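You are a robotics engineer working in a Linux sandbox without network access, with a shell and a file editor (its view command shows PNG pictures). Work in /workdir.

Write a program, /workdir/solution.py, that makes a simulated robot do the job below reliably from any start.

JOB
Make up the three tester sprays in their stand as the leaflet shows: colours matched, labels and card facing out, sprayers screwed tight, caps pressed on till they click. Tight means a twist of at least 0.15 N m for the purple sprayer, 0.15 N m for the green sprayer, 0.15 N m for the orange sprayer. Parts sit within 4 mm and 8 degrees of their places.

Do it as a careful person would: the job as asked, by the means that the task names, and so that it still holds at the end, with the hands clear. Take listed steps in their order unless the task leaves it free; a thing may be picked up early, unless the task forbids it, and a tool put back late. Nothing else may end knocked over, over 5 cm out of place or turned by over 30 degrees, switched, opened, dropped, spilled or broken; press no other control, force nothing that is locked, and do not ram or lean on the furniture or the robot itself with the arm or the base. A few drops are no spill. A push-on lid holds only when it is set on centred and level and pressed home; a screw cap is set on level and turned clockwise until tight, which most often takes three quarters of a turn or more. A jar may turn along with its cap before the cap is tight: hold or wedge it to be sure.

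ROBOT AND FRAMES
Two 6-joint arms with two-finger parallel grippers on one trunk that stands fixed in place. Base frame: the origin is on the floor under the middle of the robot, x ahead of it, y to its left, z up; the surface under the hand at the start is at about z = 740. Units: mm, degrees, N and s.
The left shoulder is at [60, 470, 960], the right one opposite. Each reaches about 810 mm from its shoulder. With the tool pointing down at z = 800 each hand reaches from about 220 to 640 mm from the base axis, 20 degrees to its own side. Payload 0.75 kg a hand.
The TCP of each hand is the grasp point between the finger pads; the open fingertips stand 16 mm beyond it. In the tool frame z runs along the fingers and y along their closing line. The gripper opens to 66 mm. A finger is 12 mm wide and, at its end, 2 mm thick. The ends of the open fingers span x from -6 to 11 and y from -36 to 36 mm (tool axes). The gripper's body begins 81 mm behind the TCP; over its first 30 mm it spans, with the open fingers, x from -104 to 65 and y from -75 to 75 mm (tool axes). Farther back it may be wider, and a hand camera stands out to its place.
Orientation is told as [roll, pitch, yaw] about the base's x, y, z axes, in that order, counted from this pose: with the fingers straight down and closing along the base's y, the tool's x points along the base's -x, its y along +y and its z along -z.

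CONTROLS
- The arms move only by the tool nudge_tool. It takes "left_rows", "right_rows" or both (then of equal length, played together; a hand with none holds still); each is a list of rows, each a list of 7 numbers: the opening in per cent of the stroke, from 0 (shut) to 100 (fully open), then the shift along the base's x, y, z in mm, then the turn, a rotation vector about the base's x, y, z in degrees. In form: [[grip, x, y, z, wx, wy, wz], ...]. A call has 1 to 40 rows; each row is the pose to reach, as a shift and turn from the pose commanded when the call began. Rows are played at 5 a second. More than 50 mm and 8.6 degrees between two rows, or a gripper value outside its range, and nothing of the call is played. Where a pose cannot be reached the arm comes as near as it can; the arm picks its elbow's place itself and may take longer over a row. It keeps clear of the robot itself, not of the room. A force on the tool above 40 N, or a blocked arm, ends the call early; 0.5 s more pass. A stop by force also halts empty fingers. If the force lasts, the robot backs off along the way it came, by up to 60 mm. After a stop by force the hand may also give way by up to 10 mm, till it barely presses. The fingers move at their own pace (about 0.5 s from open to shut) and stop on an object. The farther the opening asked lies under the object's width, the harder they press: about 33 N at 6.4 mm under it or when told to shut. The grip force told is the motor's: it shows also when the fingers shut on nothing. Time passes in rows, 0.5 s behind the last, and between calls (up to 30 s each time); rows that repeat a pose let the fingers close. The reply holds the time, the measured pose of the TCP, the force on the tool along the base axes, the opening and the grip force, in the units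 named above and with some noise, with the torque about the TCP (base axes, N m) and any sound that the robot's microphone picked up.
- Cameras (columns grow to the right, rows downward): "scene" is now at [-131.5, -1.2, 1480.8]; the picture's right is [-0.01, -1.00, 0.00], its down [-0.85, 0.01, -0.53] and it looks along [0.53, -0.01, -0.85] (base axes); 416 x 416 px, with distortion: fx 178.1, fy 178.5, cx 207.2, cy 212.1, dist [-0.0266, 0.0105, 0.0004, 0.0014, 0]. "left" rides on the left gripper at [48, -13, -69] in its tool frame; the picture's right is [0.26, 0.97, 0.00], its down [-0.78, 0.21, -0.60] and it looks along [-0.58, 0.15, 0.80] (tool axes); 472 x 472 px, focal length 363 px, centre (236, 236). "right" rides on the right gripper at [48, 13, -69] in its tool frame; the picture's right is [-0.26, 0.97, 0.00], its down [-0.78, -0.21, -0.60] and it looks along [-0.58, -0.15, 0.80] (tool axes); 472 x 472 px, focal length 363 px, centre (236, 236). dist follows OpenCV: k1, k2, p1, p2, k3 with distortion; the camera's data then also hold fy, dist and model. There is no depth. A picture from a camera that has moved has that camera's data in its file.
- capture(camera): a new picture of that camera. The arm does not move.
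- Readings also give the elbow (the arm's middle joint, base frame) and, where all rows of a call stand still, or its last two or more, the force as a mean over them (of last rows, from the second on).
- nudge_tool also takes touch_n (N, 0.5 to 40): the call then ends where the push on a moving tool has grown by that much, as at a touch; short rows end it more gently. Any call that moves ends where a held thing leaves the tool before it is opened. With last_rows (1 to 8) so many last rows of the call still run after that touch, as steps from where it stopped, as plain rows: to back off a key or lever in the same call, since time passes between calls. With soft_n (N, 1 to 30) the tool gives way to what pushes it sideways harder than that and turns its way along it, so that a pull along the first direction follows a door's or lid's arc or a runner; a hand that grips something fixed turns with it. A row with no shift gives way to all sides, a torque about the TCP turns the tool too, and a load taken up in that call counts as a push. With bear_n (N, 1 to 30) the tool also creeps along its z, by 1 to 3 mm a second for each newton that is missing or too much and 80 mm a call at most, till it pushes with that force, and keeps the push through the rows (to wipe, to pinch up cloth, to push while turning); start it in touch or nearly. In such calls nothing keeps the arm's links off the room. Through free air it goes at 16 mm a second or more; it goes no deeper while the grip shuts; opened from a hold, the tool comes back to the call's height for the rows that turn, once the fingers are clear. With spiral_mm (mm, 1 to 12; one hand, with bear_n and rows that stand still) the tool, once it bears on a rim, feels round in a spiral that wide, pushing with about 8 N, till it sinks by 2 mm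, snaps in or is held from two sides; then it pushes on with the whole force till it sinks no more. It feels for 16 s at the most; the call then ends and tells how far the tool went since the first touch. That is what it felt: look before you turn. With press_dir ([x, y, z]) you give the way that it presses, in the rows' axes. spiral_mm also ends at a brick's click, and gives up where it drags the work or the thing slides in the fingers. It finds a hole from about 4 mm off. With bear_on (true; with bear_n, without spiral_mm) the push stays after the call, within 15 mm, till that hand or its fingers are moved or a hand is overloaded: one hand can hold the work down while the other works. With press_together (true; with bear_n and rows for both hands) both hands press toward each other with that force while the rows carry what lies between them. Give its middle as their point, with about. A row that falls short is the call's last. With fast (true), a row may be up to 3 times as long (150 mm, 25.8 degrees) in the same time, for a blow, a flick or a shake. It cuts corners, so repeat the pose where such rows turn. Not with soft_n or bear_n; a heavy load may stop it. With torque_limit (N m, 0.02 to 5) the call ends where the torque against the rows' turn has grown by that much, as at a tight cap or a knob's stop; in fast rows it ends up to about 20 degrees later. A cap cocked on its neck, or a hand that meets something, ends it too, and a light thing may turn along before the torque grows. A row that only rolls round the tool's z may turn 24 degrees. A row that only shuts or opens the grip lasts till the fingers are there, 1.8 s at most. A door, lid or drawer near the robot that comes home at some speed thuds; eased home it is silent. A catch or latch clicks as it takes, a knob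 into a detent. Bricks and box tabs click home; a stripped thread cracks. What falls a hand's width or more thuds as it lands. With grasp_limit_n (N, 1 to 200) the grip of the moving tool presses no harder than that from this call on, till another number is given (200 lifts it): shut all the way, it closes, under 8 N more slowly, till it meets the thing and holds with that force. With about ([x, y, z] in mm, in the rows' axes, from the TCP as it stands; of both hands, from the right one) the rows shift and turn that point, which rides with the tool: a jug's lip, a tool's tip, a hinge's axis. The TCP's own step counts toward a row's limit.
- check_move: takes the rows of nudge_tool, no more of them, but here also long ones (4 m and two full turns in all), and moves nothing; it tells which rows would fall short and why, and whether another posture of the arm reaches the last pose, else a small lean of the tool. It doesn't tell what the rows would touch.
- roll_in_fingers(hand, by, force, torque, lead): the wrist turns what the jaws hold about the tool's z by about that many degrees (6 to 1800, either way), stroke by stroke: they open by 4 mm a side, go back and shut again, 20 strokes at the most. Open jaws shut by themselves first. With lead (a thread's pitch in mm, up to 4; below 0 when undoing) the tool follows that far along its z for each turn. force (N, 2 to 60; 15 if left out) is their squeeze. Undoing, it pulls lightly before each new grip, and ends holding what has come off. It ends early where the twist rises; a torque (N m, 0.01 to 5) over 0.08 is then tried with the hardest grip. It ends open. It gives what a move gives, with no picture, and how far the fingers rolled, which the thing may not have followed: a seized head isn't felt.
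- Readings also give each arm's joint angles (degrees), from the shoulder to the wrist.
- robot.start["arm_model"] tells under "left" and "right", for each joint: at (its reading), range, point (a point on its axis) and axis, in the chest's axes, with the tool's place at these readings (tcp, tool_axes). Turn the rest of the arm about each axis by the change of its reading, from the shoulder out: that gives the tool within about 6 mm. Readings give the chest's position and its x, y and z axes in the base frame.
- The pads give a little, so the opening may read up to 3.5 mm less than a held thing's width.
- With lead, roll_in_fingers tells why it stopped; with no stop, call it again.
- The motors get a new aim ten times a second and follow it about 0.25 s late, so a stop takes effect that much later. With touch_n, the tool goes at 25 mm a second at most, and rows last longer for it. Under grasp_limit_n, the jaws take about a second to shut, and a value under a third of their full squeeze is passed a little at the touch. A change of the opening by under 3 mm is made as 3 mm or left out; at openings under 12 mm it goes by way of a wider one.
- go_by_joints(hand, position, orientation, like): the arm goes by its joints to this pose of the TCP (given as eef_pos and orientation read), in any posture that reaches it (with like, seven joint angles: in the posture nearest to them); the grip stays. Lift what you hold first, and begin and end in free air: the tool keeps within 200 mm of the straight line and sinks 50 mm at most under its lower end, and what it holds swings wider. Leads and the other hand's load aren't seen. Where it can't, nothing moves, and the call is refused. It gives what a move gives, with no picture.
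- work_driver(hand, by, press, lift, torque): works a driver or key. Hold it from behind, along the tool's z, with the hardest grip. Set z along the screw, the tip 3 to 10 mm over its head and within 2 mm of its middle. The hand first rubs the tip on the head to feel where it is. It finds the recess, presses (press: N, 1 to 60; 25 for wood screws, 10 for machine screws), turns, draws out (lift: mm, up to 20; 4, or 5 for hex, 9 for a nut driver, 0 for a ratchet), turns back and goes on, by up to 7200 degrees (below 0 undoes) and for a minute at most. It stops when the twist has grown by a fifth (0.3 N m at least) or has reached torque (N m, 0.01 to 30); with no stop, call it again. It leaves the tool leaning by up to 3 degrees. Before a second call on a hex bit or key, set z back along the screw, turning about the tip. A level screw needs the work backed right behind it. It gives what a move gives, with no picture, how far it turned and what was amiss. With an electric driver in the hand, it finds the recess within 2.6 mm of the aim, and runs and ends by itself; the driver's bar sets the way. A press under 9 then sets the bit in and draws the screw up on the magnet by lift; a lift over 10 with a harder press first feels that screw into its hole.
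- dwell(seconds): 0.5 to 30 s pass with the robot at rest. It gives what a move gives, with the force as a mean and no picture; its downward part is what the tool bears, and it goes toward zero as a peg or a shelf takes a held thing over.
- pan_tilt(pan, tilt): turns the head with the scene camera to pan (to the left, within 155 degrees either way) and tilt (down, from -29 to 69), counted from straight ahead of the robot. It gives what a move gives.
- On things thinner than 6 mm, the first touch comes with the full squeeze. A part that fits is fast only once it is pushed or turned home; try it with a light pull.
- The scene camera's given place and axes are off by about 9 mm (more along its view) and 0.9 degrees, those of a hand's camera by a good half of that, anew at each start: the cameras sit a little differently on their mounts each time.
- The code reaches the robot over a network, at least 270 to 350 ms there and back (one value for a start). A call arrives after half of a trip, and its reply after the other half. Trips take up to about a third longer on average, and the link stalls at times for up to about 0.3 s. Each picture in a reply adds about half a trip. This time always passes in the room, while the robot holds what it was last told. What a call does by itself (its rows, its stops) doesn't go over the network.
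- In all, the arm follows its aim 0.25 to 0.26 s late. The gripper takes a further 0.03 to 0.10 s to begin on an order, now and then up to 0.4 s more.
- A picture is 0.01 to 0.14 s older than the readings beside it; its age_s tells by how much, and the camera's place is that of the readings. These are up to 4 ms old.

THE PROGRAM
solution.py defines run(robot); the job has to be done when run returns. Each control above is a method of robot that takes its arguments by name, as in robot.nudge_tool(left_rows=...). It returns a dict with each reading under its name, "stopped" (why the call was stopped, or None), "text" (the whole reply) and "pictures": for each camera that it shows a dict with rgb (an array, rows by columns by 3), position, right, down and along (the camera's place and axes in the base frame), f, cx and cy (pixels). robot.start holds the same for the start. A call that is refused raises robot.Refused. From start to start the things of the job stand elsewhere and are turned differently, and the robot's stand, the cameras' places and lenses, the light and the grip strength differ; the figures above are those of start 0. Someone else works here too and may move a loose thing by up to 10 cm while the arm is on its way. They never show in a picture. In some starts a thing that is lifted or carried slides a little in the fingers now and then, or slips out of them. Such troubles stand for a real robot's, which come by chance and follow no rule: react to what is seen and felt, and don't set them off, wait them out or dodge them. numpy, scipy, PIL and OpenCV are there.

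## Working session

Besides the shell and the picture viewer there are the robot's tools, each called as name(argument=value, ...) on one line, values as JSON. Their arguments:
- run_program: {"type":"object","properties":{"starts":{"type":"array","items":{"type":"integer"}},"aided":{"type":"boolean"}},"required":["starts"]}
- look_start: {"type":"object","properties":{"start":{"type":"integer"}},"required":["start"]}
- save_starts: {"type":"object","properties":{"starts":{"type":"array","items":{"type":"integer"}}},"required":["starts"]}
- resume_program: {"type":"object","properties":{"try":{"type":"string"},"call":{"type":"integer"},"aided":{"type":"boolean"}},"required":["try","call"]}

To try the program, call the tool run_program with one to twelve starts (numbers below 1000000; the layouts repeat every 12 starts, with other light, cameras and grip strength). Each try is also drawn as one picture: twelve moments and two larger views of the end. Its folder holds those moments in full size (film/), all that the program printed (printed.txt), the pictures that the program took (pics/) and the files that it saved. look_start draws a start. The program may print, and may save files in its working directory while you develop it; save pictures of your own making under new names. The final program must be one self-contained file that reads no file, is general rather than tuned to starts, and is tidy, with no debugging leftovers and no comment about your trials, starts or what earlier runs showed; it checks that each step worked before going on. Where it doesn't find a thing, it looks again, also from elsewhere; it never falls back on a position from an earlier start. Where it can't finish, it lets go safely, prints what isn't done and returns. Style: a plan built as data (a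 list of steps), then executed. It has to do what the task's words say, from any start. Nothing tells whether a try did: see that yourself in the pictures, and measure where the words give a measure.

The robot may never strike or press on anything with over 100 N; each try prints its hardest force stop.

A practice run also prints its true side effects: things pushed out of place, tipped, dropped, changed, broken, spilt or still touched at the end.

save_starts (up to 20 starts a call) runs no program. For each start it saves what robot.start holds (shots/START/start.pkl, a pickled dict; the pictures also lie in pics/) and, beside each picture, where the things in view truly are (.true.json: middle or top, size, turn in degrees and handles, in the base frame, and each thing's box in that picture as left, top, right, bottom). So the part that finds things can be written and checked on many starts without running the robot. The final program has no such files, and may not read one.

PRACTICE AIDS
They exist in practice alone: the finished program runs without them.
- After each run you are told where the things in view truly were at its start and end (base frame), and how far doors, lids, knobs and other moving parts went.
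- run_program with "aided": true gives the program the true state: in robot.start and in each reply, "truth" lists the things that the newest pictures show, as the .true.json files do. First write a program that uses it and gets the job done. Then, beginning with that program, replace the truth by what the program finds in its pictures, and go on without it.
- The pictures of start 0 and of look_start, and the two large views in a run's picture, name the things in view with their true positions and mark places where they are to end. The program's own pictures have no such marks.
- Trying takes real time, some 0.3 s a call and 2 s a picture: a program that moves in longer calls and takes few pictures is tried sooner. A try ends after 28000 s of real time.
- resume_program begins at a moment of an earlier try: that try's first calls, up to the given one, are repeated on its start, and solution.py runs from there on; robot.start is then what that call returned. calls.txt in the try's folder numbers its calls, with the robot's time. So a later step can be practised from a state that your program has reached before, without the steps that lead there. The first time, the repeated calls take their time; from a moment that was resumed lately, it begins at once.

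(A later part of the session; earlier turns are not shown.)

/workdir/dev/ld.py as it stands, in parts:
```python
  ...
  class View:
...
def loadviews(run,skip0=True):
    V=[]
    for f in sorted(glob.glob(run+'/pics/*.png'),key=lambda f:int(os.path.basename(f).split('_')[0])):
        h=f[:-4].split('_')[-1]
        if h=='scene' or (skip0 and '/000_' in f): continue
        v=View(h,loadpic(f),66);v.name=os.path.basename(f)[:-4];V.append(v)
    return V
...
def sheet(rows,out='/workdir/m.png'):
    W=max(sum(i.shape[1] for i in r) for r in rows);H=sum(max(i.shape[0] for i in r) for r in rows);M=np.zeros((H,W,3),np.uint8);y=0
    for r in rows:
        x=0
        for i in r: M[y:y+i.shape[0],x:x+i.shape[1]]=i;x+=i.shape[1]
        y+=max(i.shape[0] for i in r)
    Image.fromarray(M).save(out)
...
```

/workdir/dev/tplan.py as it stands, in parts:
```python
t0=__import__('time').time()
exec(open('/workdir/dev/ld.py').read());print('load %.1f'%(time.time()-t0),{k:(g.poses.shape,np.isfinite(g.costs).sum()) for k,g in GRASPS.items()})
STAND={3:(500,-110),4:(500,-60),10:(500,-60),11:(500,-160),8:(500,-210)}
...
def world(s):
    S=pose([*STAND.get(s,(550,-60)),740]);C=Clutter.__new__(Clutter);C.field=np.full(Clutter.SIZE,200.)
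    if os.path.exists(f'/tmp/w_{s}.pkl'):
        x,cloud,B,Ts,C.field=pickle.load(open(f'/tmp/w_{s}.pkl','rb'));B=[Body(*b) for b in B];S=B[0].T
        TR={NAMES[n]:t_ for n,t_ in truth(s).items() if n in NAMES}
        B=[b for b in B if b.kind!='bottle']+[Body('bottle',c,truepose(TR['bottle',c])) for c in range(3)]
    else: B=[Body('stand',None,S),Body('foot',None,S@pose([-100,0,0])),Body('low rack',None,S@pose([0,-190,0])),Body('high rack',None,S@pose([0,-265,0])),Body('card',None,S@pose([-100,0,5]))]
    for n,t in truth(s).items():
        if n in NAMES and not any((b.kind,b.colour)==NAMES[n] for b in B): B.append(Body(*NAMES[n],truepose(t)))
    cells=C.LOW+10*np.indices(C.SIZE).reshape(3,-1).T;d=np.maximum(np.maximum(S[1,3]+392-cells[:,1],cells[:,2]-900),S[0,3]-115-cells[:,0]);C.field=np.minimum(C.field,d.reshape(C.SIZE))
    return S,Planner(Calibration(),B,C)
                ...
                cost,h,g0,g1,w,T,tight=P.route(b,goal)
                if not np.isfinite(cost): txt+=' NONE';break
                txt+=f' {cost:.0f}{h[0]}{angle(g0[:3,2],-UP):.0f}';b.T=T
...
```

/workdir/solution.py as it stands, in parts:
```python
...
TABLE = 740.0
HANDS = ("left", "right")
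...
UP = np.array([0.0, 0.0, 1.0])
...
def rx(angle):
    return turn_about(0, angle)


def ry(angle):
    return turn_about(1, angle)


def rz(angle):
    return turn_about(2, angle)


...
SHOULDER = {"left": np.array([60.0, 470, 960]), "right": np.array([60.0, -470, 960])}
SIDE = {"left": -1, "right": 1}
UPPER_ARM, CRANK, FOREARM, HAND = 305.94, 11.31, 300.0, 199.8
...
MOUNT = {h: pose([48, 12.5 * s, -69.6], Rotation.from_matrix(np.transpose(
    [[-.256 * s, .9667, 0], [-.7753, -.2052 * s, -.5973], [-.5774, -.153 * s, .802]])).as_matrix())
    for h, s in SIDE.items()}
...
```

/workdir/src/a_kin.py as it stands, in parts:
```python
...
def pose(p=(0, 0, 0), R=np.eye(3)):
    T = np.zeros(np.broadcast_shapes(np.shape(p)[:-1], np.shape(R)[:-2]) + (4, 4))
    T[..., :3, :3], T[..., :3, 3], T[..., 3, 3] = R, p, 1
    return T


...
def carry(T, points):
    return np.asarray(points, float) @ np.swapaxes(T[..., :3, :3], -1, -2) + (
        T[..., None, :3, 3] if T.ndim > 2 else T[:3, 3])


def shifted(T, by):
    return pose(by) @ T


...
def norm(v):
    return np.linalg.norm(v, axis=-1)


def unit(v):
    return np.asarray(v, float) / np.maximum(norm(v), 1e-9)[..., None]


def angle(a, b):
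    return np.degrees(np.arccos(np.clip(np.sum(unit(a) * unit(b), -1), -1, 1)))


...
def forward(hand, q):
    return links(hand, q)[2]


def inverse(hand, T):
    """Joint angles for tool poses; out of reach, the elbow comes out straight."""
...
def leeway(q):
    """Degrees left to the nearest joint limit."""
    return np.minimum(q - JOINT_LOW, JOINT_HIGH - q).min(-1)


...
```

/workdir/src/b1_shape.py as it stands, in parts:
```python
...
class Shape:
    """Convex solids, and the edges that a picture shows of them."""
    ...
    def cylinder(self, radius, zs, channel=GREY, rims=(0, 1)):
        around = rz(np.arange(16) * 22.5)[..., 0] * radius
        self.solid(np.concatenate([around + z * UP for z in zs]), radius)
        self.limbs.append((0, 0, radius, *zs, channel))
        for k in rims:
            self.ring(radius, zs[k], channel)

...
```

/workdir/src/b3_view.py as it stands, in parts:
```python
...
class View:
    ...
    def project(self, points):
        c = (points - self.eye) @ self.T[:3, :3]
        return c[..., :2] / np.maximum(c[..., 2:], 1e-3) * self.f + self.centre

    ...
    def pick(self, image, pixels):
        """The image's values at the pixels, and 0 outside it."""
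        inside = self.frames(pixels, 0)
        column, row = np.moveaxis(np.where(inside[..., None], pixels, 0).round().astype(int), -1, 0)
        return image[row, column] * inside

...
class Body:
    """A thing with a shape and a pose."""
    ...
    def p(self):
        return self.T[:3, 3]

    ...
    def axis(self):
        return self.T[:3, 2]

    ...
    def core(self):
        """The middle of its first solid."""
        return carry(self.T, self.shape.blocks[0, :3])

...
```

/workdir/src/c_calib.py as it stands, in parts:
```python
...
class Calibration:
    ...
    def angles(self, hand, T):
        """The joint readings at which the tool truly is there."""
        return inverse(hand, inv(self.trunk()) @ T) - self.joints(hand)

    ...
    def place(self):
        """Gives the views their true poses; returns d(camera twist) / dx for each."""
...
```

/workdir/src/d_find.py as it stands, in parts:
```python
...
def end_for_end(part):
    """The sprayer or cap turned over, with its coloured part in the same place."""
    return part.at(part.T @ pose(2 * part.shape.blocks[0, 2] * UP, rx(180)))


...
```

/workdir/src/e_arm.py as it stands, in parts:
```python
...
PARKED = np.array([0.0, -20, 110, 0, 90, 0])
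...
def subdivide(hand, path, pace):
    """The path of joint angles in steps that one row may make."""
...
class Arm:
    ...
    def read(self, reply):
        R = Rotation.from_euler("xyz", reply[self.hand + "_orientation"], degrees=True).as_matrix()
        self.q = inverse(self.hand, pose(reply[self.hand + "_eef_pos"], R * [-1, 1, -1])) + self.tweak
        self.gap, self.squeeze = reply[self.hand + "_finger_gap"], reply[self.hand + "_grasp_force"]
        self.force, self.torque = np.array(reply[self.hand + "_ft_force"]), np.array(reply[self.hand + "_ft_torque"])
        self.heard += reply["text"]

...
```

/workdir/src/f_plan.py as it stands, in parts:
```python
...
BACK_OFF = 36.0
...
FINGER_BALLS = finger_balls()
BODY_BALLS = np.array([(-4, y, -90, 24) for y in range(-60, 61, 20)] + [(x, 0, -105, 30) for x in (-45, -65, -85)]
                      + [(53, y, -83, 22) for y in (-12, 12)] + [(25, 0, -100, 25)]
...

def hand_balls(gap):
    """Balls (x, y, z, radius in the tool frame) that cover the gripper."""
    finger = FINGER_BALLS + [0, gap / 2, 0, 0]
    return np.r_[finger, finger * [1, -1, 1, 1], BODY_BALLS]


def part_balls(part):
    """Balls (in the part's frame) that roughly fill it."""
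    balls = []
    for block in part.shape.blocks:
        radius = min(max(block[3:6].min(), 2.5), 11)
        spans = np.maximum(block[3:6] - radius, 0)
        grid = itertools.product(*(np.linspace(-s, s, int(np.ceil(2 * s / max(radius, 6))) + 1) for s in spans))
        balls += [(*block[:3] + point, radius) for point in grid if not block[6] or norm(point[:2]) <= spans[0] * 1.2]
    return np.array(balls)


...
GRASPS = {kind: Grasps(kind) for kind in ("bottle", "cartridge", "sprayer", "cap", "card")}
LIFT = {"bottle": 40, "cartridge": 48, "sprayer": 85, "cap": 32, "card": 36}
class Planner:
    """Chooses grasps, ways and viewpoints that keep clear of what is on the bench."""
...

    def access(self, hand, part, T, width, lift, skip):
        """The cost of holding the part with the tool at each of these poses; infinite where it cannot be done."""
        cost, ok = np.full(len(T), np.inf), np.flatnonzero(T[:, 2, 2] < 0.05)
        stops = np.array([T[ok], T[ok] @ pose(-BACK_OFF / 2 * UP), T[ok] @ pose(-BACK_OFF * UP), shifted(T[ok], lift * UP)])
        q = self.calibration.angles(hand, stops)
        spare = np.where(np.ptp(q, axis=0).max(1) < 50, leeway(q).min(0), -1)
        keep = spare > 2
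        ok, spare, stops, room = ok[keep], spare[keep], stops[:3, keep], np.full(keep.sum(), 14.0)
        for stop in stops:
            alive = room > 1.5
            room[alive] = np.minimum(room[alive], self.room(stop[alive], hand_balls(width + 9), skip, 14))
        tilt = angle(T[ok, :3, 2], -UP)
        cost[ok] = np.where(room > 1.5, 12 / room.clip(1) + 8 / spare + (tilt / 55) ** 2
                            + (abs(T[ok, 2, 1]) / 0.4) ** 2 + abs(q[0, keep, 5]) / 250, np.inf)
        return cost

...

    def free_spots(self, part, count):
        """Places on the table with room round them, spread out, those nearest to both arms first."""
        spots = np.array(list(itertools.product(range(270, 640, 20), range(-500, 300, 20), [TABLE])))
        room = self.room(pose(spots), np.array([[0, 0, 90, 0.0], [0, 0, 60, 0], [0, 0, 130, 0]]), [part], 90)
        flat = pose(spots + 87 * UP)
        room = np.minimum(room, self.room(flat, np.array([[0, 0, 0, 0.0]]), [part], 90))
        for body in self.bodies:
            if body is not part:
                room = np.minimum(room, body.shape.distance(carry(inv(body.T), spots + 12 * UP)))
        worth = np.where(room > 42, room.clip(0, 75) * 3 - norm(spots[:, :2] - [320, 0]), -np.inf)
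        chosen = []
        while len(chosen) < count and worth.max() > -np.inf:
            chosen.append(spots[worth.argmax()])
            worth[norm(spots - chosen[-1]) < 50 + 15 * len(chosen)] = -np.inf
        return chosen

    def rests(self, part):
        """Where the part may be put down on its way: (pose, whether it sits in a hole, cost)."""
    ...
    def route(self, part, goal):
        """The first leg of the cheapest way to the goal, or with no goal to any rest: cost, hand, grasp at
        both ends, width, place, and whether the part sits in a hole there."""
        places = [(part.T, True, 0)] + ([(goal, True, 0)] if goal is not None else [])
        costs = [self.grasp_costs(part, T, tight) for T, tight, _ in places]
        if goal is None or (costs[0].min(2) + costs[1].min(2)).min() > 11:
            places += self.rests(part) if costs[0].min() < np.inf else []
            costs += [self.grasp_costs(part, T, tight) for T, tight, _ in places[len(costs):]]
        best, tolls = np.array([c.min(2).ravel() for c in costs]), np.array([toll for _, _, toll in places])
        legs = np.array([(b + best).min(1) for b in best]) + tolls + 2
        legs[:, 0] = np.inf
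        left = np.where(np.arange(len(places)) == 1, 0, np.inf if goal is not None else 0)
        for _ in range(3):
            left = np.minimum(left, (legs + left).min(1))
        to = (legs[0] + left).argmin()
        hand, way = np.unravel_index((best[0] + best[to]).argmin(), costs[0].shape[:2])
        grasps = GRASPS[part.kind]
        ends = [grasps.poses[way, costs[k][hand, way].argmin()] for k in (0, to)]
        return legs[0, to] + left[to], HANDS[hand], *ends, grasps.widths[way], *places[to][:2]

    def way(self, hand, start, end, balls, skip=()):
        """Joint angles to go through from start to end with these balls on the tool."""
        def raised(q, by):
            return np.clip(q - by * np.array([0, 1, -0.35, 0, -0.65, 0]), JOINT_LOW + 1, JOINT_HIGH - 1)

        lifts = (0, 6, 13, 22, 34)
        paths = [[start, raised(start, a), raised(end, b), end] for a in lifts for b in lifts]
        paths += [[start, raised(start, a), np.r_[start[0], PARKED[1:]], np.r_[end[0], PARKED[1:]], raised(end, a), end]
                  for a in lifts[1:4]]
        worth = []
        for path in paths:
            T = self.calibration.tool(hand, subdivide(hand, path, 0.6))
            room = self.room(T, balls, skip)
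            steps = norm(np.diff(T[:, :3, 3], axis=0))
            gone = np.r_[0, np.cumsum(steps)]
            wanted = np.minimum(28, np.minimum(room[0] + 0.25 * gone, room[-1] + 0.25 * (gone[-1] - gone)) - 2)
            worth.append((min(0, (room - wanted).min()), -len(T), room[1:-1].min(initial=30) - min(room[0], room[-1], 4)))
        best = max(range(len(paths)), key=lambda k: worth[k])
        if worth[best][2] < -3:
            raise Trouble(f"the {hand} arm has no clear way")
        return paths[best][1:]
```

```bash
cd /workdir && sed -i 's/ for point in grid if not block\[6\] or norm(point\[:2\]) <= spans\[0\] \* 1.2\]/ for point in grid]/' src/f_plan.py
(timeout 570 python3 dev/tplan.py 0 1 2 3 4 5 > /tmp/a.txt 2>&1 &) ; timeout 570 python3 dev/tplan.py 6 7 8 9 10 11 > /tmp/b.txt 2>&1; sleep 20; cat /tmp/a.txt /tmp/b.txt
```

```text
load 0.5 {'bottle': ((456, 1, 4, 4), np.int64(444)), 'cartridge': ((108, 24, 4, 4), np.int64(92)), 'sprayer': ((144, 24, 4, 4), np.int64(142)), 'cap': ((108, 24, 4, 4), np.int64(108)), 'card': ((170, 1, 4, 4), np.int64(158))}
0 103s bott0 6l30 | bott1 8l50 | bott2 9l0> 5r10 | cart0 8r40 | cart1 7r20 | cart2 15l50> 7r10 | spra0 7r50 | spra1 11r70 | spra2 8r70 | cap0 7l30 | cap1 16l130> 8r70 | cap2 16l130> 8r70 | cardNone 8r40
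1 231s away orange sprayer inf l170>[557. -69. 779.] | bott0 5l30 | bott1 9l0> 5r20 | bott2 9l10> 5r10 | cart0 7l30 | cart1 7r20 | cart2 7r10 | spra0 17r110> 7l50 | spra1 15r100> 7r50 | spra2 NONE | cap0 17r140> 8l70 | cap1 17l130> 8r70 | cap2 17r130> 8r70 | cardNone 8r40
2 187s bott0 10l0> 6l30 | bott1 10l20> 5r20 | bott2 9l0> 5r10 | cart0 8r30 | cart1 8r30 | cart2 7r10 | spra0 8r60 | spra1 8r50 | spra2 7r50 | cap0 17l130> 8l50 | cap1 17l130> 8r70 | cap2 16l130> 8r70 | cardNone 7r40
load 0.6 {'bottle': ((456, 1, 4, 4), np.int64(444)), 'cartridge': ((108, 24, 4, 4), np.int64(92)), 'sprayer': ((144, 24, 4, 4), np.int64(142)), 'cap': ((108, 24, 4, 4), np.int64(108)), 'card': ((170, 1, 4, 4), np.int64(158))}
6 78s bott0 6l30 | bott1 NONE | bott2 9l10> 5r10 | cart0 9r30 | cart1 7r20 | cart2 7r10 | spra0 18r50 | spra1 7r50 | spra2 8r70 | cap0 7l30 | cap1 6r20 | cap2 11l10> 6r10 | cardNone 8r50
7 74s bott0 6l30 | bott1 NONE | bott2 9l10> 5r10 | cart0 8r40 | cart1 7r20 | cart2 7r20 | spra0 8r60 | spra1 8r60 | spra2 NONE | cap0 17l130> 8r70 | cap1 7r20 | cap2 13l20> 6r10 | cardNone 8r40
8 77s bott0 6r20 | bott1 NONE | bott2 11l30> 4r10 | cart0 NONE | cart1 6r0 | cart2 6r10 | spra0 12r80 | spra1 14r90> 7r50 | spra2 NONE | cap0 6r0 | cap1 5r0 | cap2 5r0 | cardNone 5r0
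9 148s bott0 6l30 | bott1 10l30> 5r20 | bott2 7r20 | cart0 10r50 | cart1 7r20 | cart2 7r10 | spra0 17r90> 8l50 | spra1 14r90> 7r50 | spra2 NONE | cap0 7l30 | cap1 8l40 | cap2 16l130> 8r70 | cardNone 8r40
10 52s bott0 5l20 | bott1 6l40 | bott2 5r30 | cart0 7r30 | cart1 7r10 | cart2 7r10 | spra0 9r60 | spra1 15r100> 7r50 | spra2 7r50 | cap0 12r20 | cap1 6r10 | cap2 9l50 | cardNone 6r30
11 113s bott0 10l20> 5r10 | bott1 9l20> 4r0 | bott2 5r20 | cart0 7r10 | cart1 6r0 | cart2 11r10 | spra0 8r70 | spra1 NONE | spra2 7r50 | cap0 17l130> 8r70 | cap1 NONE | cap2 13l30> 5r0 | cardNone 5r10
```

```bash
cd /workdir && python3 - <<'E'
s=open('src/f_plan.py').read()
old=s[s.index('    def access('):s.index('    def free_spots')]
new='''    def access(self, hand, T, width, lift, skip):
        """The cost of holding something with the tool at each of these poses; infinite where it cannot be done.

        With skip None, only the table counts as an obstacle.
        """
        balls, cost = hand_balls(width + 9), np.full(len(T), np.inf)
        ok = np.flatnonzero((T[:, 2, 2] < 0.05) & (norm(T[:, :3, 3] - HAND * T[:, :3, 2] - SHOULDER[hand]) < 615))
        room = np.minimum((T[ok, 2, :3] @ balls[:, :3].T - balls[:, 3]).min(1) + T[ok, 2, 3] - TABLE + 3, 14)
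        ok, room = ok[room > 1.5], room[room > 1.5]
        stops = np.array([T[ok], T[ok] @ pose(-BACK_OFF * UP), shifted(T[ok], lift * UP)])
        q = self.calibration.angles(hand, stops)
        spare = np.where(np.ptp(q, axis=0).max(1) < 50, leeway(q).min(0), -1)
        for back in (0, BACK_OFF / 2, BACK_OFF) if skip is not None else ():
            alive = (room > 1.5) & (spare > 2)
            room[alive] = np.minimum(room[alive], self.room(stops[0, alive] @ pose(-back * UP), balls, skip, 14))
        tilt = angle(T[ok, :3, 2], -UP)
        cost[ok] = np.where((room > 1.5) & (spare > 2), 12 / room.clip(1) + 8 / spare.clip(1) + (tilt / 55) ** 2
                            + (T[ok, 2, 1] / 0.4) ** 2 + abs(q[0, :, 5]) / 250, np.inf)
        return cost

    def grasp_costs(self, part, place, tight, skip):
        """Costs by hand, way and turn of holding the part at this place."""
        grasps, lift = GRASPS[part.kind], LIFT[part.kind] if tight else 25
        costs = np.full((2,) + grasps.poses.shape[:2], np.inf)
        for hand, cost in zip(HANDS, costs):
            for width in np.unique(grasps.widths):
                ways = (grasps.widths == width) & np.isfinite(grasps.costs)
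                T = (place @ grasps.poses[ways]).reshape(-1, 4, 4)
                cost[ways] = self.access(hand, T, width, lift, skip).reshape(-1, cost.shape[1])
        return costs + grasps.costs[:, None] / 2

'''
s=s.replace(old,new)
old=s[s.index('        places = [(part.T, True, 0)]'):s.index('    def way(')]
new='''        places = [(part.T, part.p[2] > TABLE + 2 and part.axis[2] > 0.9, 0)] + [(goal, True, 0)] * (goal is not None)
        costs = [self.grasp_costs(part, T, tight, [part]) for T, tight, _ in places]
        checked = set(range(len(places)))
        if costs[0].min() < np.inf and (goal is None or (costs[0].min(2) + costs[1].min(2)).min() > 11):
            places += self.rests(part)
            costs += [self.grasp_costs(part, T, tight, None) for T, tight, _ in places[len(costs):]]
        while True:
            best = np.array([c.min(2).ravel() for c in costs])
            legs = np.array([(b + best).min(1) for b in best]) + [toll + 2 for _, _, toll in places]
            legs[:, 0] = np.inf
            left = np.where((np.arange(len(places)) == 1) | (goal is None), 0, np.inf)
            for _ in range(3):
                left = np.minimum(left, (legs + left).min(1))
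            stops = [(legs[0] + left).argmin()]
            while 0 < left[stops[-1]] < np.inf:
                stops.append((legs[stops[-1]] + left).argmin())
            if checked.issuperset(stops):
                break
            for k in set(stops) - checked:
                costs[k] = self.grasp_costs(part, *places[k][:2], [part])
                checked.add(k)
        to, grasps = stops[0], GRASPS[part.kind]
        hand, way = np.unravel_index((best[0] + best[to]).argmin(), costs[0].shape[:2])
        ends = [grasps.poses[way, costs[k][hand, way].argmin()] for k in (0, to)]
        return legs[0, to] + left[to], HANDS[hand], *ends, grasps.widths[way], *places[to][:2]

'''
s=s.replace(old,new)
open('src/f_plan.py','w').write(s)
s=open('dev/tplan.py').read()
s=s.replace("B=[b for b in B if b.kind!='bottle']","B=[end_for_end(b) if b.kind=='cap' and b.axis[2]<0 else b for b in B if b.kind!='bottle']")
s=s.replace("txt+=' NONE';break","txt+=f' NONE{b.core.round()}{b.axis.round(1)} {P.grasp_costs(b,b.T,False,[b]).min((1,2))} {P.grasp_costs(b,b.T,False,None).min((1,2))}';break")
open('dev/tplan.py','w').write(s)
E
(timeout 570 python3 dev/tplan.py 0 1 2 3 4 5 > /tmp/a.txt 2>&1 &) ; timeout 570 python3 dev/tplan.py 6 7 8 9 10 11 > /tmp/b.txt 2>&1; sleep 25; cat /tmp/a.txt /tmp/b.txt | grep -v load
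```

```text
0 18s bott0 6l30 | bott1 8l50 | bott2 9l0> 5r10 | cart0 8r40 | cart1 7r20 | cart2 15l50> 7r10 | spra0 7r50 | spra1 11r70 | spra2 8r70 | cap0 7l30 | cap1 6r20 | cap2 6r10 | cardNone 8r40
1 22s away orange sprayer inf l170>[557. -69. 779.] | bott0 5l30 | bott1 9l0> 5r20 | bott2 9l10> 5r10 | cart0 7l30 | cart1 7r20 | cart2 7r10 | spra0 17r110> 7l50 | spra1 15r100> 7r50 | spra2 NONE[552. -61. 772.][-0.4  0.7 -0.6] [inf inf] [4.85 3.01] | cap0 7r30 | cap1 8l40 | cap2 6r10 | cardNone 8r40
2 19s bott0 10l0> 6l30 | bott1 10l20> 5r20 | bott2 9l0> 5r10 | cart0 8r30 | cart1 8r30 | cart2 7r10 | spra0 8r60 | spra1 8r50 | spra2 7r50 | cap0 7l30 | cap1 8l40 | cap2 6r20 | cardNone 7r40
3 18s bott0 5r20 | bott1 12l40> 5r10 | bott2 5r0 | cart0 7l30 | cart1 7r20 | cart2 6r0 | spra0 10r70 | spra1 15r100> 7r50 | spra2 NONE[ 610. -129.  755.][ 0.5  0.9 -0. ] [inf inf] [ inf 2.73] | cap0 7l30 | cap1 6r20 | cap2 7r30 | cardNone 5r20
4 30s away orange sprayer 7.8 r110>[ 362. -220.  755.] | bott0 5l20 | bott1 11l30> 5r10 | bott2 10l30> 5r10 | cart0 7l20 | cart1 11r10 | cart2 20r90> 10r60 | spra0 14r70 | spra1 16r100> 8r60 | spra2 8r50 | cap0 6l20 | cap1 8l40 | cap2 10l50 | cardNone 6r30
5 23s bott0 10r0> 5l30 | bott1 12l40> 5r20 | bott2 8r50 | cart0 8r30 | cart1 20r80> 10r60 | cart2 12l30> 7r10 | spra0 8r60 | spra1 6r20 | spra2 7r50 | cap0 7l30 | cap1 8l40 | cap2 11r50 | cardNone 8r40
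6 17s bott0 6l30 | bott1 NONE[762. 279. 776.][0. 0. 1.] [inf inf] [2.82  inf] | bott2 9l10> 5r10 | cart0 9r30 | cart1 7r20 | cart2 7r10 | spra0 18r50 | spra1 7r50 | spra2 8r70 | cap0 7l30 | cap1 6r20 | cap2 11l10> 6r10 | cardNone 8r50
7 17s bott0 6l30 | bott1 NONE[639.  -9. 776.][0. 0. 1.] [inf inf] [5.26 3.96] | bott2 9l10> 5r10 | cart0 8r40 | cart1 7r20 | cart2 7r20 | spra0 8r60 | spra1 8r60 | spra2 NONE[ 446. -320.  756.][ 0.2 -1.  -0. ] [inf inf] [ inf 1.69] | cap0 7l30 | cap1 7r20 | cap2 13l20> 6r10 | cardNone 8r40
8 24s bott0 6r20 | bott1 NONE[677.  45. 776.][0. 0. 1.] [inf inf] [5.01  inf] | bott2 11l30> 4r10 | cart0 NONE[ 595. -115.  758.][0. 0. 1.] [inf inf] [inf 1.7] | cart1 6r0 | cart2 6r10 | spra0 12r80 | spra1 14r90> 7r50 | spra2 NONE[ 494. -360.  756.][ 0.9 -0.5  0. ] [inf inf] [ inf 1.48] | cap0 6r0 | cap1 5r0 | cap2 5r0 | cardNone 5r0
9 17s bott0 6l30 | bott1 10l30> 5r20 | bott2 7r10 | cart0 10r50 | cart1 7r20 | cart2 7r10 | spra0 17r90> 8l50 | spra1 14r90> 7r50 | spra2 NONE[ 652. -347.  756.][-0.8 -0.5  0. ] [inf inf] [ inf 2.02] | cap0 7l30 | cap1 8l40 | cap2 7r20 | cardNone 8r40
10 21s bott0 5l20 | bott1 6l40 | bott2 5r30 | cart0 7r30 | cart1 7r10 | cart2 7r10 | spra0 9r60 | spra1 15r100> 7r50 | spra2 7r50 | cap0 12r20 | cap1 6r10 | cap2 9l50 | cardNone 6r30
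11 24s bott0 10l20> 5r10 | bott1 9l20> 4r0 | bott2 5r20 | cart0 7r10 | cart1 6r0 | cart2 11r10 | spra0 8r70 | spra1 NONE[ 500. -311.  757.][-0.9  0.4 -0.1] [inf inf] [ inf 1.69] | spra2 7r50 | cap0 8l40 | cap1 NONE[ 610. -117.  752.][0. 0. 1.] [inf inf] [inf 2.5] | cap2 13l30> 5r0 | cardNone 5r10
```

```bash
cd /workdir && cat > dev/hard.py <<'E'
_n=__name__;__name__='x';exec(open('/workdir/dev/tplan.py').read())
SEC={'bottle':[((80,89),22)],'cartridge':[((38,42),21.2)],'cap':[((10,22),25.5)],'sprayer':[((3,21),30.8),((-52,-8),3.6),((33,41),14)]}
rng=np.random.default_rng(0)
for a in sys.argv[1:]:
    s,kind,c=a.split(',');s=int(s);c=int(c);S,P=world(s);b=[b for b in P.bodies if (b.kind,b.colour)==(kind,c)][0]
    if s in(6,8): P.clutter.field[:]=200;P.bodies+=[Body('prod',None,pose([S[0,3]+x,S[1,3]+420,740]),(lambda sh:(sh.cylinder(28,(0,120)),sh.cylinder(14,(0,148)),sh)[2])(Shape())) for x in(-85,-5,75,155)]
    for (lo,hi),w in SEC[kind]:
      for gm in(0,20):
        res=[]
        for h in HANDS:
            X=np.c_[rng.uniform(-180,180,(20000,2)),rng.uniform(lo,hi,20000),rng.uniform(-gm,gm,20000)];sig=np.array([6,6,2,4.])
            for it in range(5):
                T=b.T@pose(X[:,2:3]*UP,rz(X[:,0])@ry(180-X[:,1])@rx(X[:,3]))@pose(4*UP-PAD)
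                ok=(T[:,2,2]<0)&(leeway(inverse(h,T))>2)&(leeway(inverse(h,shifted(T,25*UP)))>2);X,T=X[ok][:1500],T[ok][:1500]
                if not len(X):break
                r=P.room(T,hand_balls(w+6),[b],14);k=np.argsort(-r)[:20];best=(r[k[0]],X[k[0]],angle(T[k[0],:3,2],-UP),T[k[0]])
                X=np.r_[X[k],(X[k]+sig*rng.normal(size=(20,20,4))).reshape(-1,4)];X[:,2]=X[:,2].clip(lo,hi);X[:,3]=X[:,3].clip(-gm,gm);sig*=.7
            else:
                bl=hand_balls(w+6);rr=[P.room(best[3],x[None],[b],14) for x in bl];res.append(f'{h} room {best[0]:.1f} {best[1].round()} tilt {best[2]:.0f} ball {bl[np.argmin(rr)].round()}')
        print(a,'w',w,'roll',gm,res,flush=True)
E
python3 dev/hard.py 1,sprayer,2 3,sprayer,2 6,bottle,1 7,bottle,1 7,sprayer,2 8,bottle,1 8,cartridge,0 8,sprayer,2 9,sprayer,2 11,sprayer,1 11,cap,1
```

```text
load 0.7 {'bottle': ((456, 1, 4, 4), np.int64(444)), 'cartridge': ((108, 24, 4, 4), np.int64(92)), 'sprayer': ((144, 24, 4, 4), np.int64(142)), 'cap': ((108, 24, 4, 4), np.int64(108)), 'card': ((170, 1, 4, 4), np.int64(158))}
1,sprayer,2 w 30.8 roll 0 ['left room 3.8 [115.  83.   3.   0.] tilt 47 ball [ -1. -18.  15.   0.]', 'right room 2.1 [ -79. -118.   15.    0.] tilt 19 ball [ -4. -23.   9.   0.]']
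1,sprayer,2 w 30.8 roll 20 ['left room 4.1 [101.  76.   3. -15.] tilt 53 ball [ 2. 20. 15.  0.]', 'right room 3.2 [126. 128.  11.  20.] tilt 15 ball [ 21. -47. -45.   3.]']
1,sprayer,2 w 3.6 roll 0 ['right room 14.0 [ -96. -108.  -20.    0.] tilt 38 ball [-1.  5. 15.  0.]']
1,sprayer,2 w 3.6 roll 20 ['right room 14.0 [-101. -129.  -27.  -10.] tilt 41 ball [-1.  5. 15.  0.]']
1,sprayer,2 w 14 roll 0 ['left room -0.7 [-66. -89.  37.   0.] tilt 41 ball [ -1. -21.  -5.   1.]', 'right room -0.1 [ -95. -138.   33.    0.] tilt 26 ball [ 14. -23. -11.   1.]']
1,sprayer,2 w 14 roll 20 ['left room -0.6 [-51. -88.  37. -13.] tilt 42 ball [ -1. -21.  -5.   1.]', 'right room 0.9 [ -59. -143.   33.  -15.] tilt 18 ball [ 13. -21.  -5.   1.]']
3,sprayer,2 w 30.8 roll 0 ['right room -4.5 [143. 149.   4.   0.] tilt 60 ball [ 19.  42. -35.   2.]']
3,sprayer,2 w 30.8 roll 20 ['right room -2.5 [162. 131.  11.  20.] tilt 40 ball [-19. -42. -35.   2.]']
3,sprayer,2 w 3.6 roll 0 ['right room 13.2 [ -41. -109.  -52.    0.] tilt 26 ball [-1.  7. 15.  0.]']
3,sprayer,2 w 3.6 roll 20 ['right room 13.2 [ -38. -110.  -52.   -3.] tilt 26 ball [-1.  7. 15.  0.]']
3,sprayer,2 w 14 roll 0 ['right room -16.5 [126. 126.  33.   0.] tilt 35 ball [ -4.  60. -90.  24.]']
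3,sprayer,2 w 14 roll 20 ['right room -5.8 [161. 141.  33.  17.] tilt 47 ball [ 53.  12. -83.  22.]']
6,bottle,1 w 22 roll 0 ['left room 14.0 [-173.   58.   88.    0.] tilt 58 ball [-1. 14. 15.  0.]']
6,bottle,1 w 22 roll 20 ['left room 14.0 [-156.   52.   88.   13.] tilt 53 ball [-1. 14. 15.  0.]']
7,bottle,1 w 22 roll 0 ['left room 0.3 [-166.   67.   89.    0.] tilt 67 ball [  6. -27. -11.   1.]', 'right room 1.1 [-89.  53.  89.   0.] tilt 53 ball [ 17. -18. -26.   2.]']
7,bottle,1 w 22 roll 20 ['left room -0.1 [-159.   70.   89.    6.] tilt 70 ball [  6. -27. -11.   1.]', 'right room 3.2 [-96.  42.  89. -20.] tilt 45 ball [ 15.  17. -18.   2.]']
7,sprayer,2 w 30.8 roll 0 ['right room 1.9 [ 136. -111.    3.    0.] tilt 39 ball [ -1. -20.  15.   0.]']
7,sprayer,2 w 30.8 roll 20 ['right room 2.1 [ 162. -117.    3.  -20.] tilt 44 ball [-1. 20. 15.  0.]']
7,sprayer,2 w 3.6 roll 0 ['right room 14.0 [107. -99. -50.   0.] tilt 10 ball [-1.  5. 15.  0.]']
7,sprayer,2 w 3.6 roll 20 ['right room 14.0 [-71. 109. -46.  12.] tilt 18 ball [-1.  5. 15.  0.]']
7,sprayer,2 w 14 roll 0 ['right room 2.4 [ 134. -112.   33.    0.] tilt 37 ball [ -1. -12.  15.   0.]']
7,sprayer,2 w 14 roll 20 ['right room 2.4 [ 141. -108.   33.   -7.] tilt 36 ball [  9. -12.  15.   0.]']
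8,bottle,1 w 22 roll 0 ['left room 12.2 [-126.   56.   89.    0.] tilt 56 ball [   0.    0. -165.   46.]']
8,bottle,1 w 22 roll 20 ['left room 14.0 [-135.   54.   88.   -9.] tilt 55 ball [-1. 14. 15.  0.]']
8,cartridge,0 w 21.2 roll 0 ['right room 10.8 [ 60. -53.  42.   0.] tilt 53 ball [ 19.  37. -35.   2.]']
8,cartridge,0 w 21.2 roll 20 ['right room 14.0 [158.  -4.  40. -20.] tilt 20 ball [-1. 14. 15.  0.]']
8,sprayer,2 w 30.8 roll 0 ['right room 4.4 [-13.  96.   3.   0.] tilt 14 ball [ -4. -23.   9.   0.]']
8,sprayer,2 w 30.8 roll 20 ['right room 4.7 [ 16. 118.   3.  20.] tilt 27 ball [ -4. -23.   9.   0.]']
8,sprayer,2 w 3.6 roll 0 ['right room 14.0 [ -0.  97. -42.   0.] tilt 7 ball [-1.  5. 15.  0.]']
8,sprayer,2 w 3.6 roll 20 ['right room 14.0 [ 17.  93. -20.  16.] tilt 3 ball [-1.  5. 15.  0.]']
8,sprayer,2 w 14 roll 0 ['right room 0.1 [-24. 139.  33.   0.] tilt 53 ball [ 21.  27. -45.   3.]']
8,sprayer,2 w 14 roll 20 ['right room 0.6 [-51. 125.  33. -15.] tilt 45 ball [  6.  34. -35.   2.]']
9,sprayer,2 w 30.8 roll 0 ['right room -1.3 [-20. -46.  12.   0.] tilt 62 ball [ 14.  32. -11.   1.]']
9,sprayer,2 w 30.8 roll 20 ['right room 3.0 [-21. -62.   3.  20.] tilt 37 ball [  9. -20.  15.   0.]']
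9,sprayer,2 w 3.6 roll 0 ['right room 12.0 [-150.   67.  -47.    0.] tilt 21 ball [-1. -7. 15.  0.]']
9,sprayer,2 w 3.6 roll 20 ['right room 12.0 [-152.   68.  -47.   -3.] tilt 20 ball [-24. -35. -57.   4.]']
9,sprayer,2 w 14 roll 0 ['right room 1.5 [-22. -53.  41.   0.] tilt 60 ball [ 2. 12. 15.  0.]']
9,sprayer,2 w 14 roll 20 ['right room 1.7 [ -9. -50.  41. -12.] tilt 62 ball [ 2. 12. 15.  0.]']
11,sprayer,1 w 30.8 roll 0 ['right room 4.5 [-143.  -93.   21.    0.] tilt 14 ball [ -4. -23.   9.   0.]']
11,sprayer,1 w 30.8 roll 20 ['right room 4.5 [-147.  -92.   21.    4.] tilt 14 ball [ 15.  35. -18.   2.]']
11,sprayer,1 w 3.6 roll 0 ['right room 7.4 [-145.  -55.   -8.    0.] tilt 45 ball [-1. -7. 15.  0.]']
11,sprayer,1 w 3.6 roll 20 ['right room 8.0 [-119.  -57.   -8.  -19.] tilt 42 ball [ 10. -10.   9.   0.]']
11,sprayer,1 w 14 roll 0 ['right room 11.7 [-155.  -93.   34.    0.] tilt 5 ball [ -7. -19.   0.   1.]']
11,sprayer,1 w 14 roll 20 ['right room 11.7 [  3. 101.  39. -20.] tilt 2 ball [ 9. 12. 15.  0.]']
11,cap,1 w 25.5 roll 0 ['right room -8.3 [-2. 53. 22.  0.] tilt 53 ball [ -4.   0. -90.  24.]']
11,cap,1 w 25.5 roll 20 ['right room -4.4 [-179.  -18.   22.    7.] tilt 19 ball [ -4.  20. -90.  24.]']
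```

```bash
cd /workdir && python3 - <<'E'
s=open('src/f_plan.py').read()
old=s[s.index('BODY_BALLS ='):s.index('def hand_balls')]
new='''BODY_BALLS = np.array([(x, y, -91, 14) for x in (-12, 5) for y in range(-66, 67, 22)]
                      + [(x, 0, -107, 27) for x in (-45, -65, -88)] + [(53.5, y, -82, 17) for y in (-12, 12)]
                      + [(28, 0, -98, 18), (0, -25, -122, 30), (0, 25, -122, 30), (0, 0, -160, 40), (0, 0, -200, 42)], float)


'''
s=s.replace(old,new)
open('src/f_plan.py','w').write(s)
E
python3 dev/hard.py 11,cap,1 7,bottle,1 8,bottle,1; python3 - <<'E'
import sys
sys.argv=['x']
__name__='x'
exec(open('/workdir/dev/tplan.py').read())
x,cloud,B,Ts,f=pickle.load(open('/tmp/w_11.pkl','rb'));V=loadviews('runs/005_start11')[:18]
sheet([[np.ascontiguousarray(cv2.resize((255*np.clip(V[i].rgb/190.,0,1)**.7).astype(np.uint8),(620,620))[::-1,::-1]) for i in(3,14,16)]])
E
```

```text
load 0.7 {'bottle': ((456, 1, 4, 4), np.int64(444)), 'cartridge': ((108, 24, 4, 4), np.int64(92)), 'sprayer': ((144, 24, 4, 4), np.int64(144)), 'cap': ((108, 24, 4, 4), np.int64(108)), 'card': ((170, 1, 4, 4), np.int64(160))}
11,cap,1 w 25.5 roll 0 ['right room -2.5 [-170.  -20.   22.    0.] tilt 20 ball [-24. -22. -57.   4.]']
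11,cap,1 w 25.5 roll 20 ['right room -0.9 [-181.  -16.   22.    9.] tilt 17 ball [-12.  66. -91.  14.]']
7,bottle,1 w 22 roll 0 ['left room 0.3 [-166.   67.   89.    0.] tilt 67 ball [  6. -27. -11.   1.]', 'right room 1.0 [-89.  53.  89.   0.] tilt 53 ball [ 17.  18. -26.   2.]']
7,bottle,1 w 22 roll 20 ['left room 0.4 [-167.   66.   89.   -1.] tilt 66 ball [  6. -27. -11.   1.]', 'right room 3.1 [-93.  42.  89. -20.] tilt 46 ball [ 15.  17. -18.   2.]']
8,bottle,1 w 22 roll 0 ['left room 14.0 [-125.   56.   88.    0.] tilt 56 ball [-1. 14. 15.  0.]']
8,bottle,1 w 22 roll 20 ['left room 14.0 [-143.   53.   86.  -19.] tilt 55 ball [-1. 14. 15.  0.]']
load 0.6 {'bottle': ((456, 1, 4, 4), np.int64(444)), 'cartridge': ((108, 24, 4, 4), np.int64(92)), 'sprayer': ((144, 24, 4, 4), np.int64(144)), 'cap': ((108, 24, 4, 4), np.int64(108)), 'card': ((170, 1, 4, 4), np.int64(160))}
```

View /workdir/m.png

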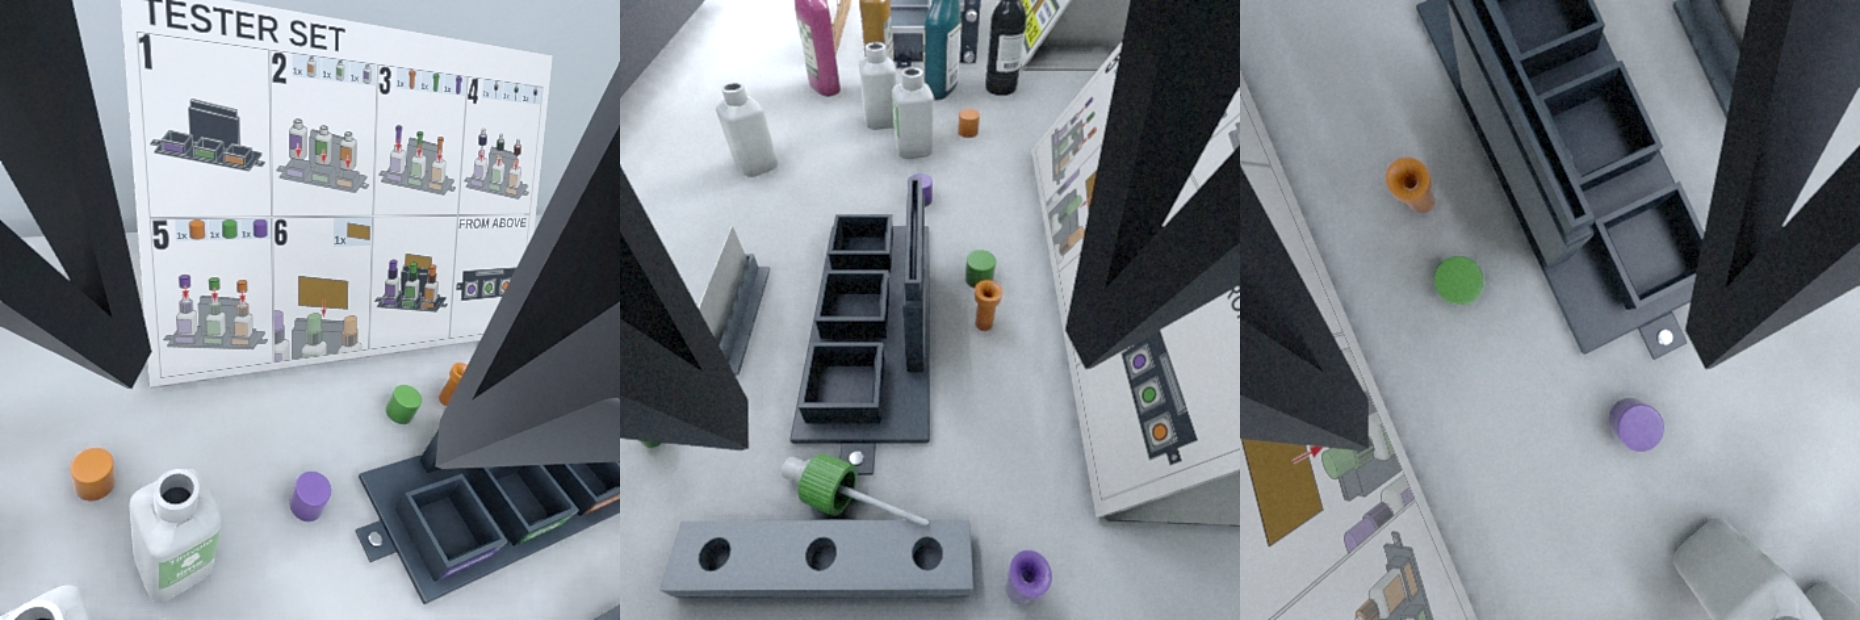

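```bash
cd /workdir
cat > dev/optsv.py <<'E'
exec(open('/workdir/dev/ld.py').read())
rng=np.random.default_rng(1)
g=np.array([(x,y,770.) for x in range(250,800,25) for y in range(-600,421,25)]);w=np.ones(len(g))
w[(g[:,0]>700)&(g[:,1]<150)&(g[:,1]>-320)]=.2;w[g[:,1]>300]*=.6;w[(g[:,1]<-500)]*=.6;w[(g[:,0]>700)&(g[:,1]<-400)]=.3
w[(abs(g[:,0]-560)<120)&(abs(g[:,1]+120)<230)]*=1.5
lf=np.array([(735+.4*(z-770),y,z) for z in(780,830,880) for y in range(-280,160,40)]);g=np.r_[g,lf];w=np.r_[w,np.ones(len(lf))*.7]
C=[];balls=hand_balls(66)
for h in HANDS:
    v=View(h,dict(rgb=np.zeros((472,472,3),np.uint8)+100,f=363,cx=236,cy=236,position=[0,0,0],right=[1,0,0],down=[0,1,0],along=[0,0,1]),66);clear=v.clear
    n=0
    while n<1500:
        q=np.round(np.array([-SIDE[h]*0+rng.uniform(-25,68)*SIDE[h],rng.uniform(-15,52),rng.uniform(32,125),rng.uniform(-50,50),rng.uniform(45,112),rng.uniform(-160,160)]))
        T=forward(h,q);P=carry(T,balls[:,:3]);r=balls[:,3]
        if not 955<T[2,3]<1060 or (P[:,2]-r).min()<935 or T[2,2]>-.6: continue
        if ((P[:,0]+r>625+(P[:,2]-740)*.38)&(P[:,2]-r<1060)&(P[:,1]>-400)).any() or ((P[:,0]+r>600)&(P[:,1]+r>260)&(P[:,2]-r<1090)).any() or T[1,3]*SIDE[h]>90 or abs(T[1,3])>560: continue
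        v.T=T@MOUNT[h];d=v.eye-g;see=v.pick(clear,v.project(g))*np.clip((470-norm(d))/130,0,1)
        C.append((h,q,see,see[:,None]*np.clip(unit(d)[:,:2]@np.array([[1,0],[-1,0],[0,1],[0,-1]]).T*2.5,0,1)));n+=1
S=np.array([c[2] for c in C]);D=np.array([c[3] for c in C])
def val(n,d): return ((1-np.exp(-n/2.2))*2+(1-np.exp(-d*1.5)).mean(-1))@w
sel=list(rng.choice(len(C),24))
for it in range(5):
    for k in range(len(sel)):
        o=sel[:k]+sel[k+1:];sel[k]=int(val(S[o].sum(0)+S,D[o].sum(0)+D).argmax())
    print(val(S[sel].sum(0),D[sel].sum(0))/w.sum())
out={}
for h in HANDS:
    Q=[C[k][1] for k in sel if C[k][0]==h];best=None
    cost=lambda o:sum(len(subdivide(h,[a,b],1)) for a,b in zip([PARKED]+o,o+[PARKED]))
    M=np.array([[len(subdivide(h,[a,b],1)) for b in Q+[PARKED]] for a in Q+[PARKED]]);n=len(Q);o=list(range(n));c=lambda o:sum(M[a,b] for a,b in zip([n]+o,o+[n]))
    for it in range(20000):
        i,j=sorted(rng.integers(0,n+1,2));p=o[:i]+o[i:j][::-1]+o[j:]
        if c(p)<c(o)+rng.exponential(4*(1-it/19000)**2+1e-9):o=p
    out[h]=[tuple(int(x) for x in Q[k]) for k in o];print(h,c(o),out[h])
    for a,b in zip([PARKED]+out[h],out[h]+[PARKED]):
        P=carry(forward(h,np.linspace(a,b,20)),balls[:,:3]);print(forward(h,b)[:3,3].round(),'low %.0f'%(P[...,2]-balls[:,3]).min(),'leaf %.0f'%np.where((P[...,2]-balls[:,3]<1060)&(P[...,1]>-400),P[...,0]+balls[:,3]-625-(P[...,2]-740)*.38,-99).max(),end='; ')
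    print()
n=S[sel].sum(0)[:-len(lf)].reshape(22,-1)
for r in n[::-2]:print(''.join(str(min(9,int(x+.5))) for x in r[::-1]))
E
python3 dev/optsv.py
```

```text
2.3774112600947976
2.384576486977353
2.384576486977353
2.384576486977353
2.384576486977353
left 152 [(-37, 34, 58, 35, 70, 66), (2, 0, 109, -8, 56, 142), (-50, -4, 115, 41, 51, 124), (-68, 28, 71, 35, 63, 146), (-56, 35, 62, 40, 58, 134), (-49, 50, 35, 37, 67, 145), (-38, 29, 66, 34, 69, 148), (-38, 29, 66, 34, 69, 148), (-60, -7, 124, 43, 66, 42), (-38, 16, 86, -24, 59, -145)]
[ 588.  207. 1009.] low 980 leaf -99; [456. 461. 971.] low 947 leaf -99; [ 391.  234. 1001.] low 947 leaf -99; [363.  -8. 992.] low 967 leaf -99; [490.  27. 993.] low 967 leaf -99; [575.  46. 994.] low 973 leaf -99; [ 561.  211. 1007.] low 973 leaf -99; [ 561.  211. 1007.] low 982 leaf -99; [319. 271. 973.] low 948 leaf -99; [412. 106. 995.] low 932 leaf -99; [ 313.  470. 1063.] low 975 leaf -99; 
right 168 [(43, -13, 124, -14, 83, 8), (23, 37, 56, -35, 105, -81), (41, 29, 69, -31, 61, -154), (63, 37, 56, -44, 93, -108), (63, 30, 70, -7, 109, 2), (-5, 20, 83, 6, 101, -13), (12, 29, 66, 37, 72, 95), (30, 48, 45, 30, 52, 141), (22, 40, 57, 40, 46, 125), (5, 40, 52, 25, 64, 159), (-8, 45, 48, 36, 66, 143), (-15, 26, 73, 26, 61, 133), (19, 1, 112, 35, 56, 110), (1, -5, 115, 28, 69, 77)]
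[ 257. -352.  970.] low 946 leaf -99; [ 534. -389.  993.] low 946 leaf -99; [ 549. -164.  990.] low 960 leaf -99; [ 415.  -79. 1005.] low 965 leaf -99; [ 262. -124.  965.] low 946 leaf -99; [ 430. -482.  973.] low 946 leaf -99; [ 569. -245. 1011.] low 950 leaf -99; [608. -63. 958.] low 944 leaf -59; [ 638. -137.  989.] low 944 leaf -42; [ 671. -340.  975.] low 953 leaf -9; [ 696. -451.  963.] low 940 leaf 2; [ 613. -539.  986.] low 940 leaf -99; [ 399. -253.  973.] low 956 leaf -99; [ 384. -377.  982.] low 956 leaf -99; [ 313. -470. 1063.] low 965 leaf -99; 
00001111111122233331222222222222111110000
11112233444454444433334323333333332211111
11223333346664444665555555565554444422211
12334444355775555667776655566555445444331
33344554553686556766666666566765665444432
33455555564566666665566766677676565443422
22455555775465557654677666577656775444432
23445556688566655665676555766767765544443
24555566665545565556556556776555554444442
13444444444344554554453333544555444443332
11222234444334434433333334333332232222111
```

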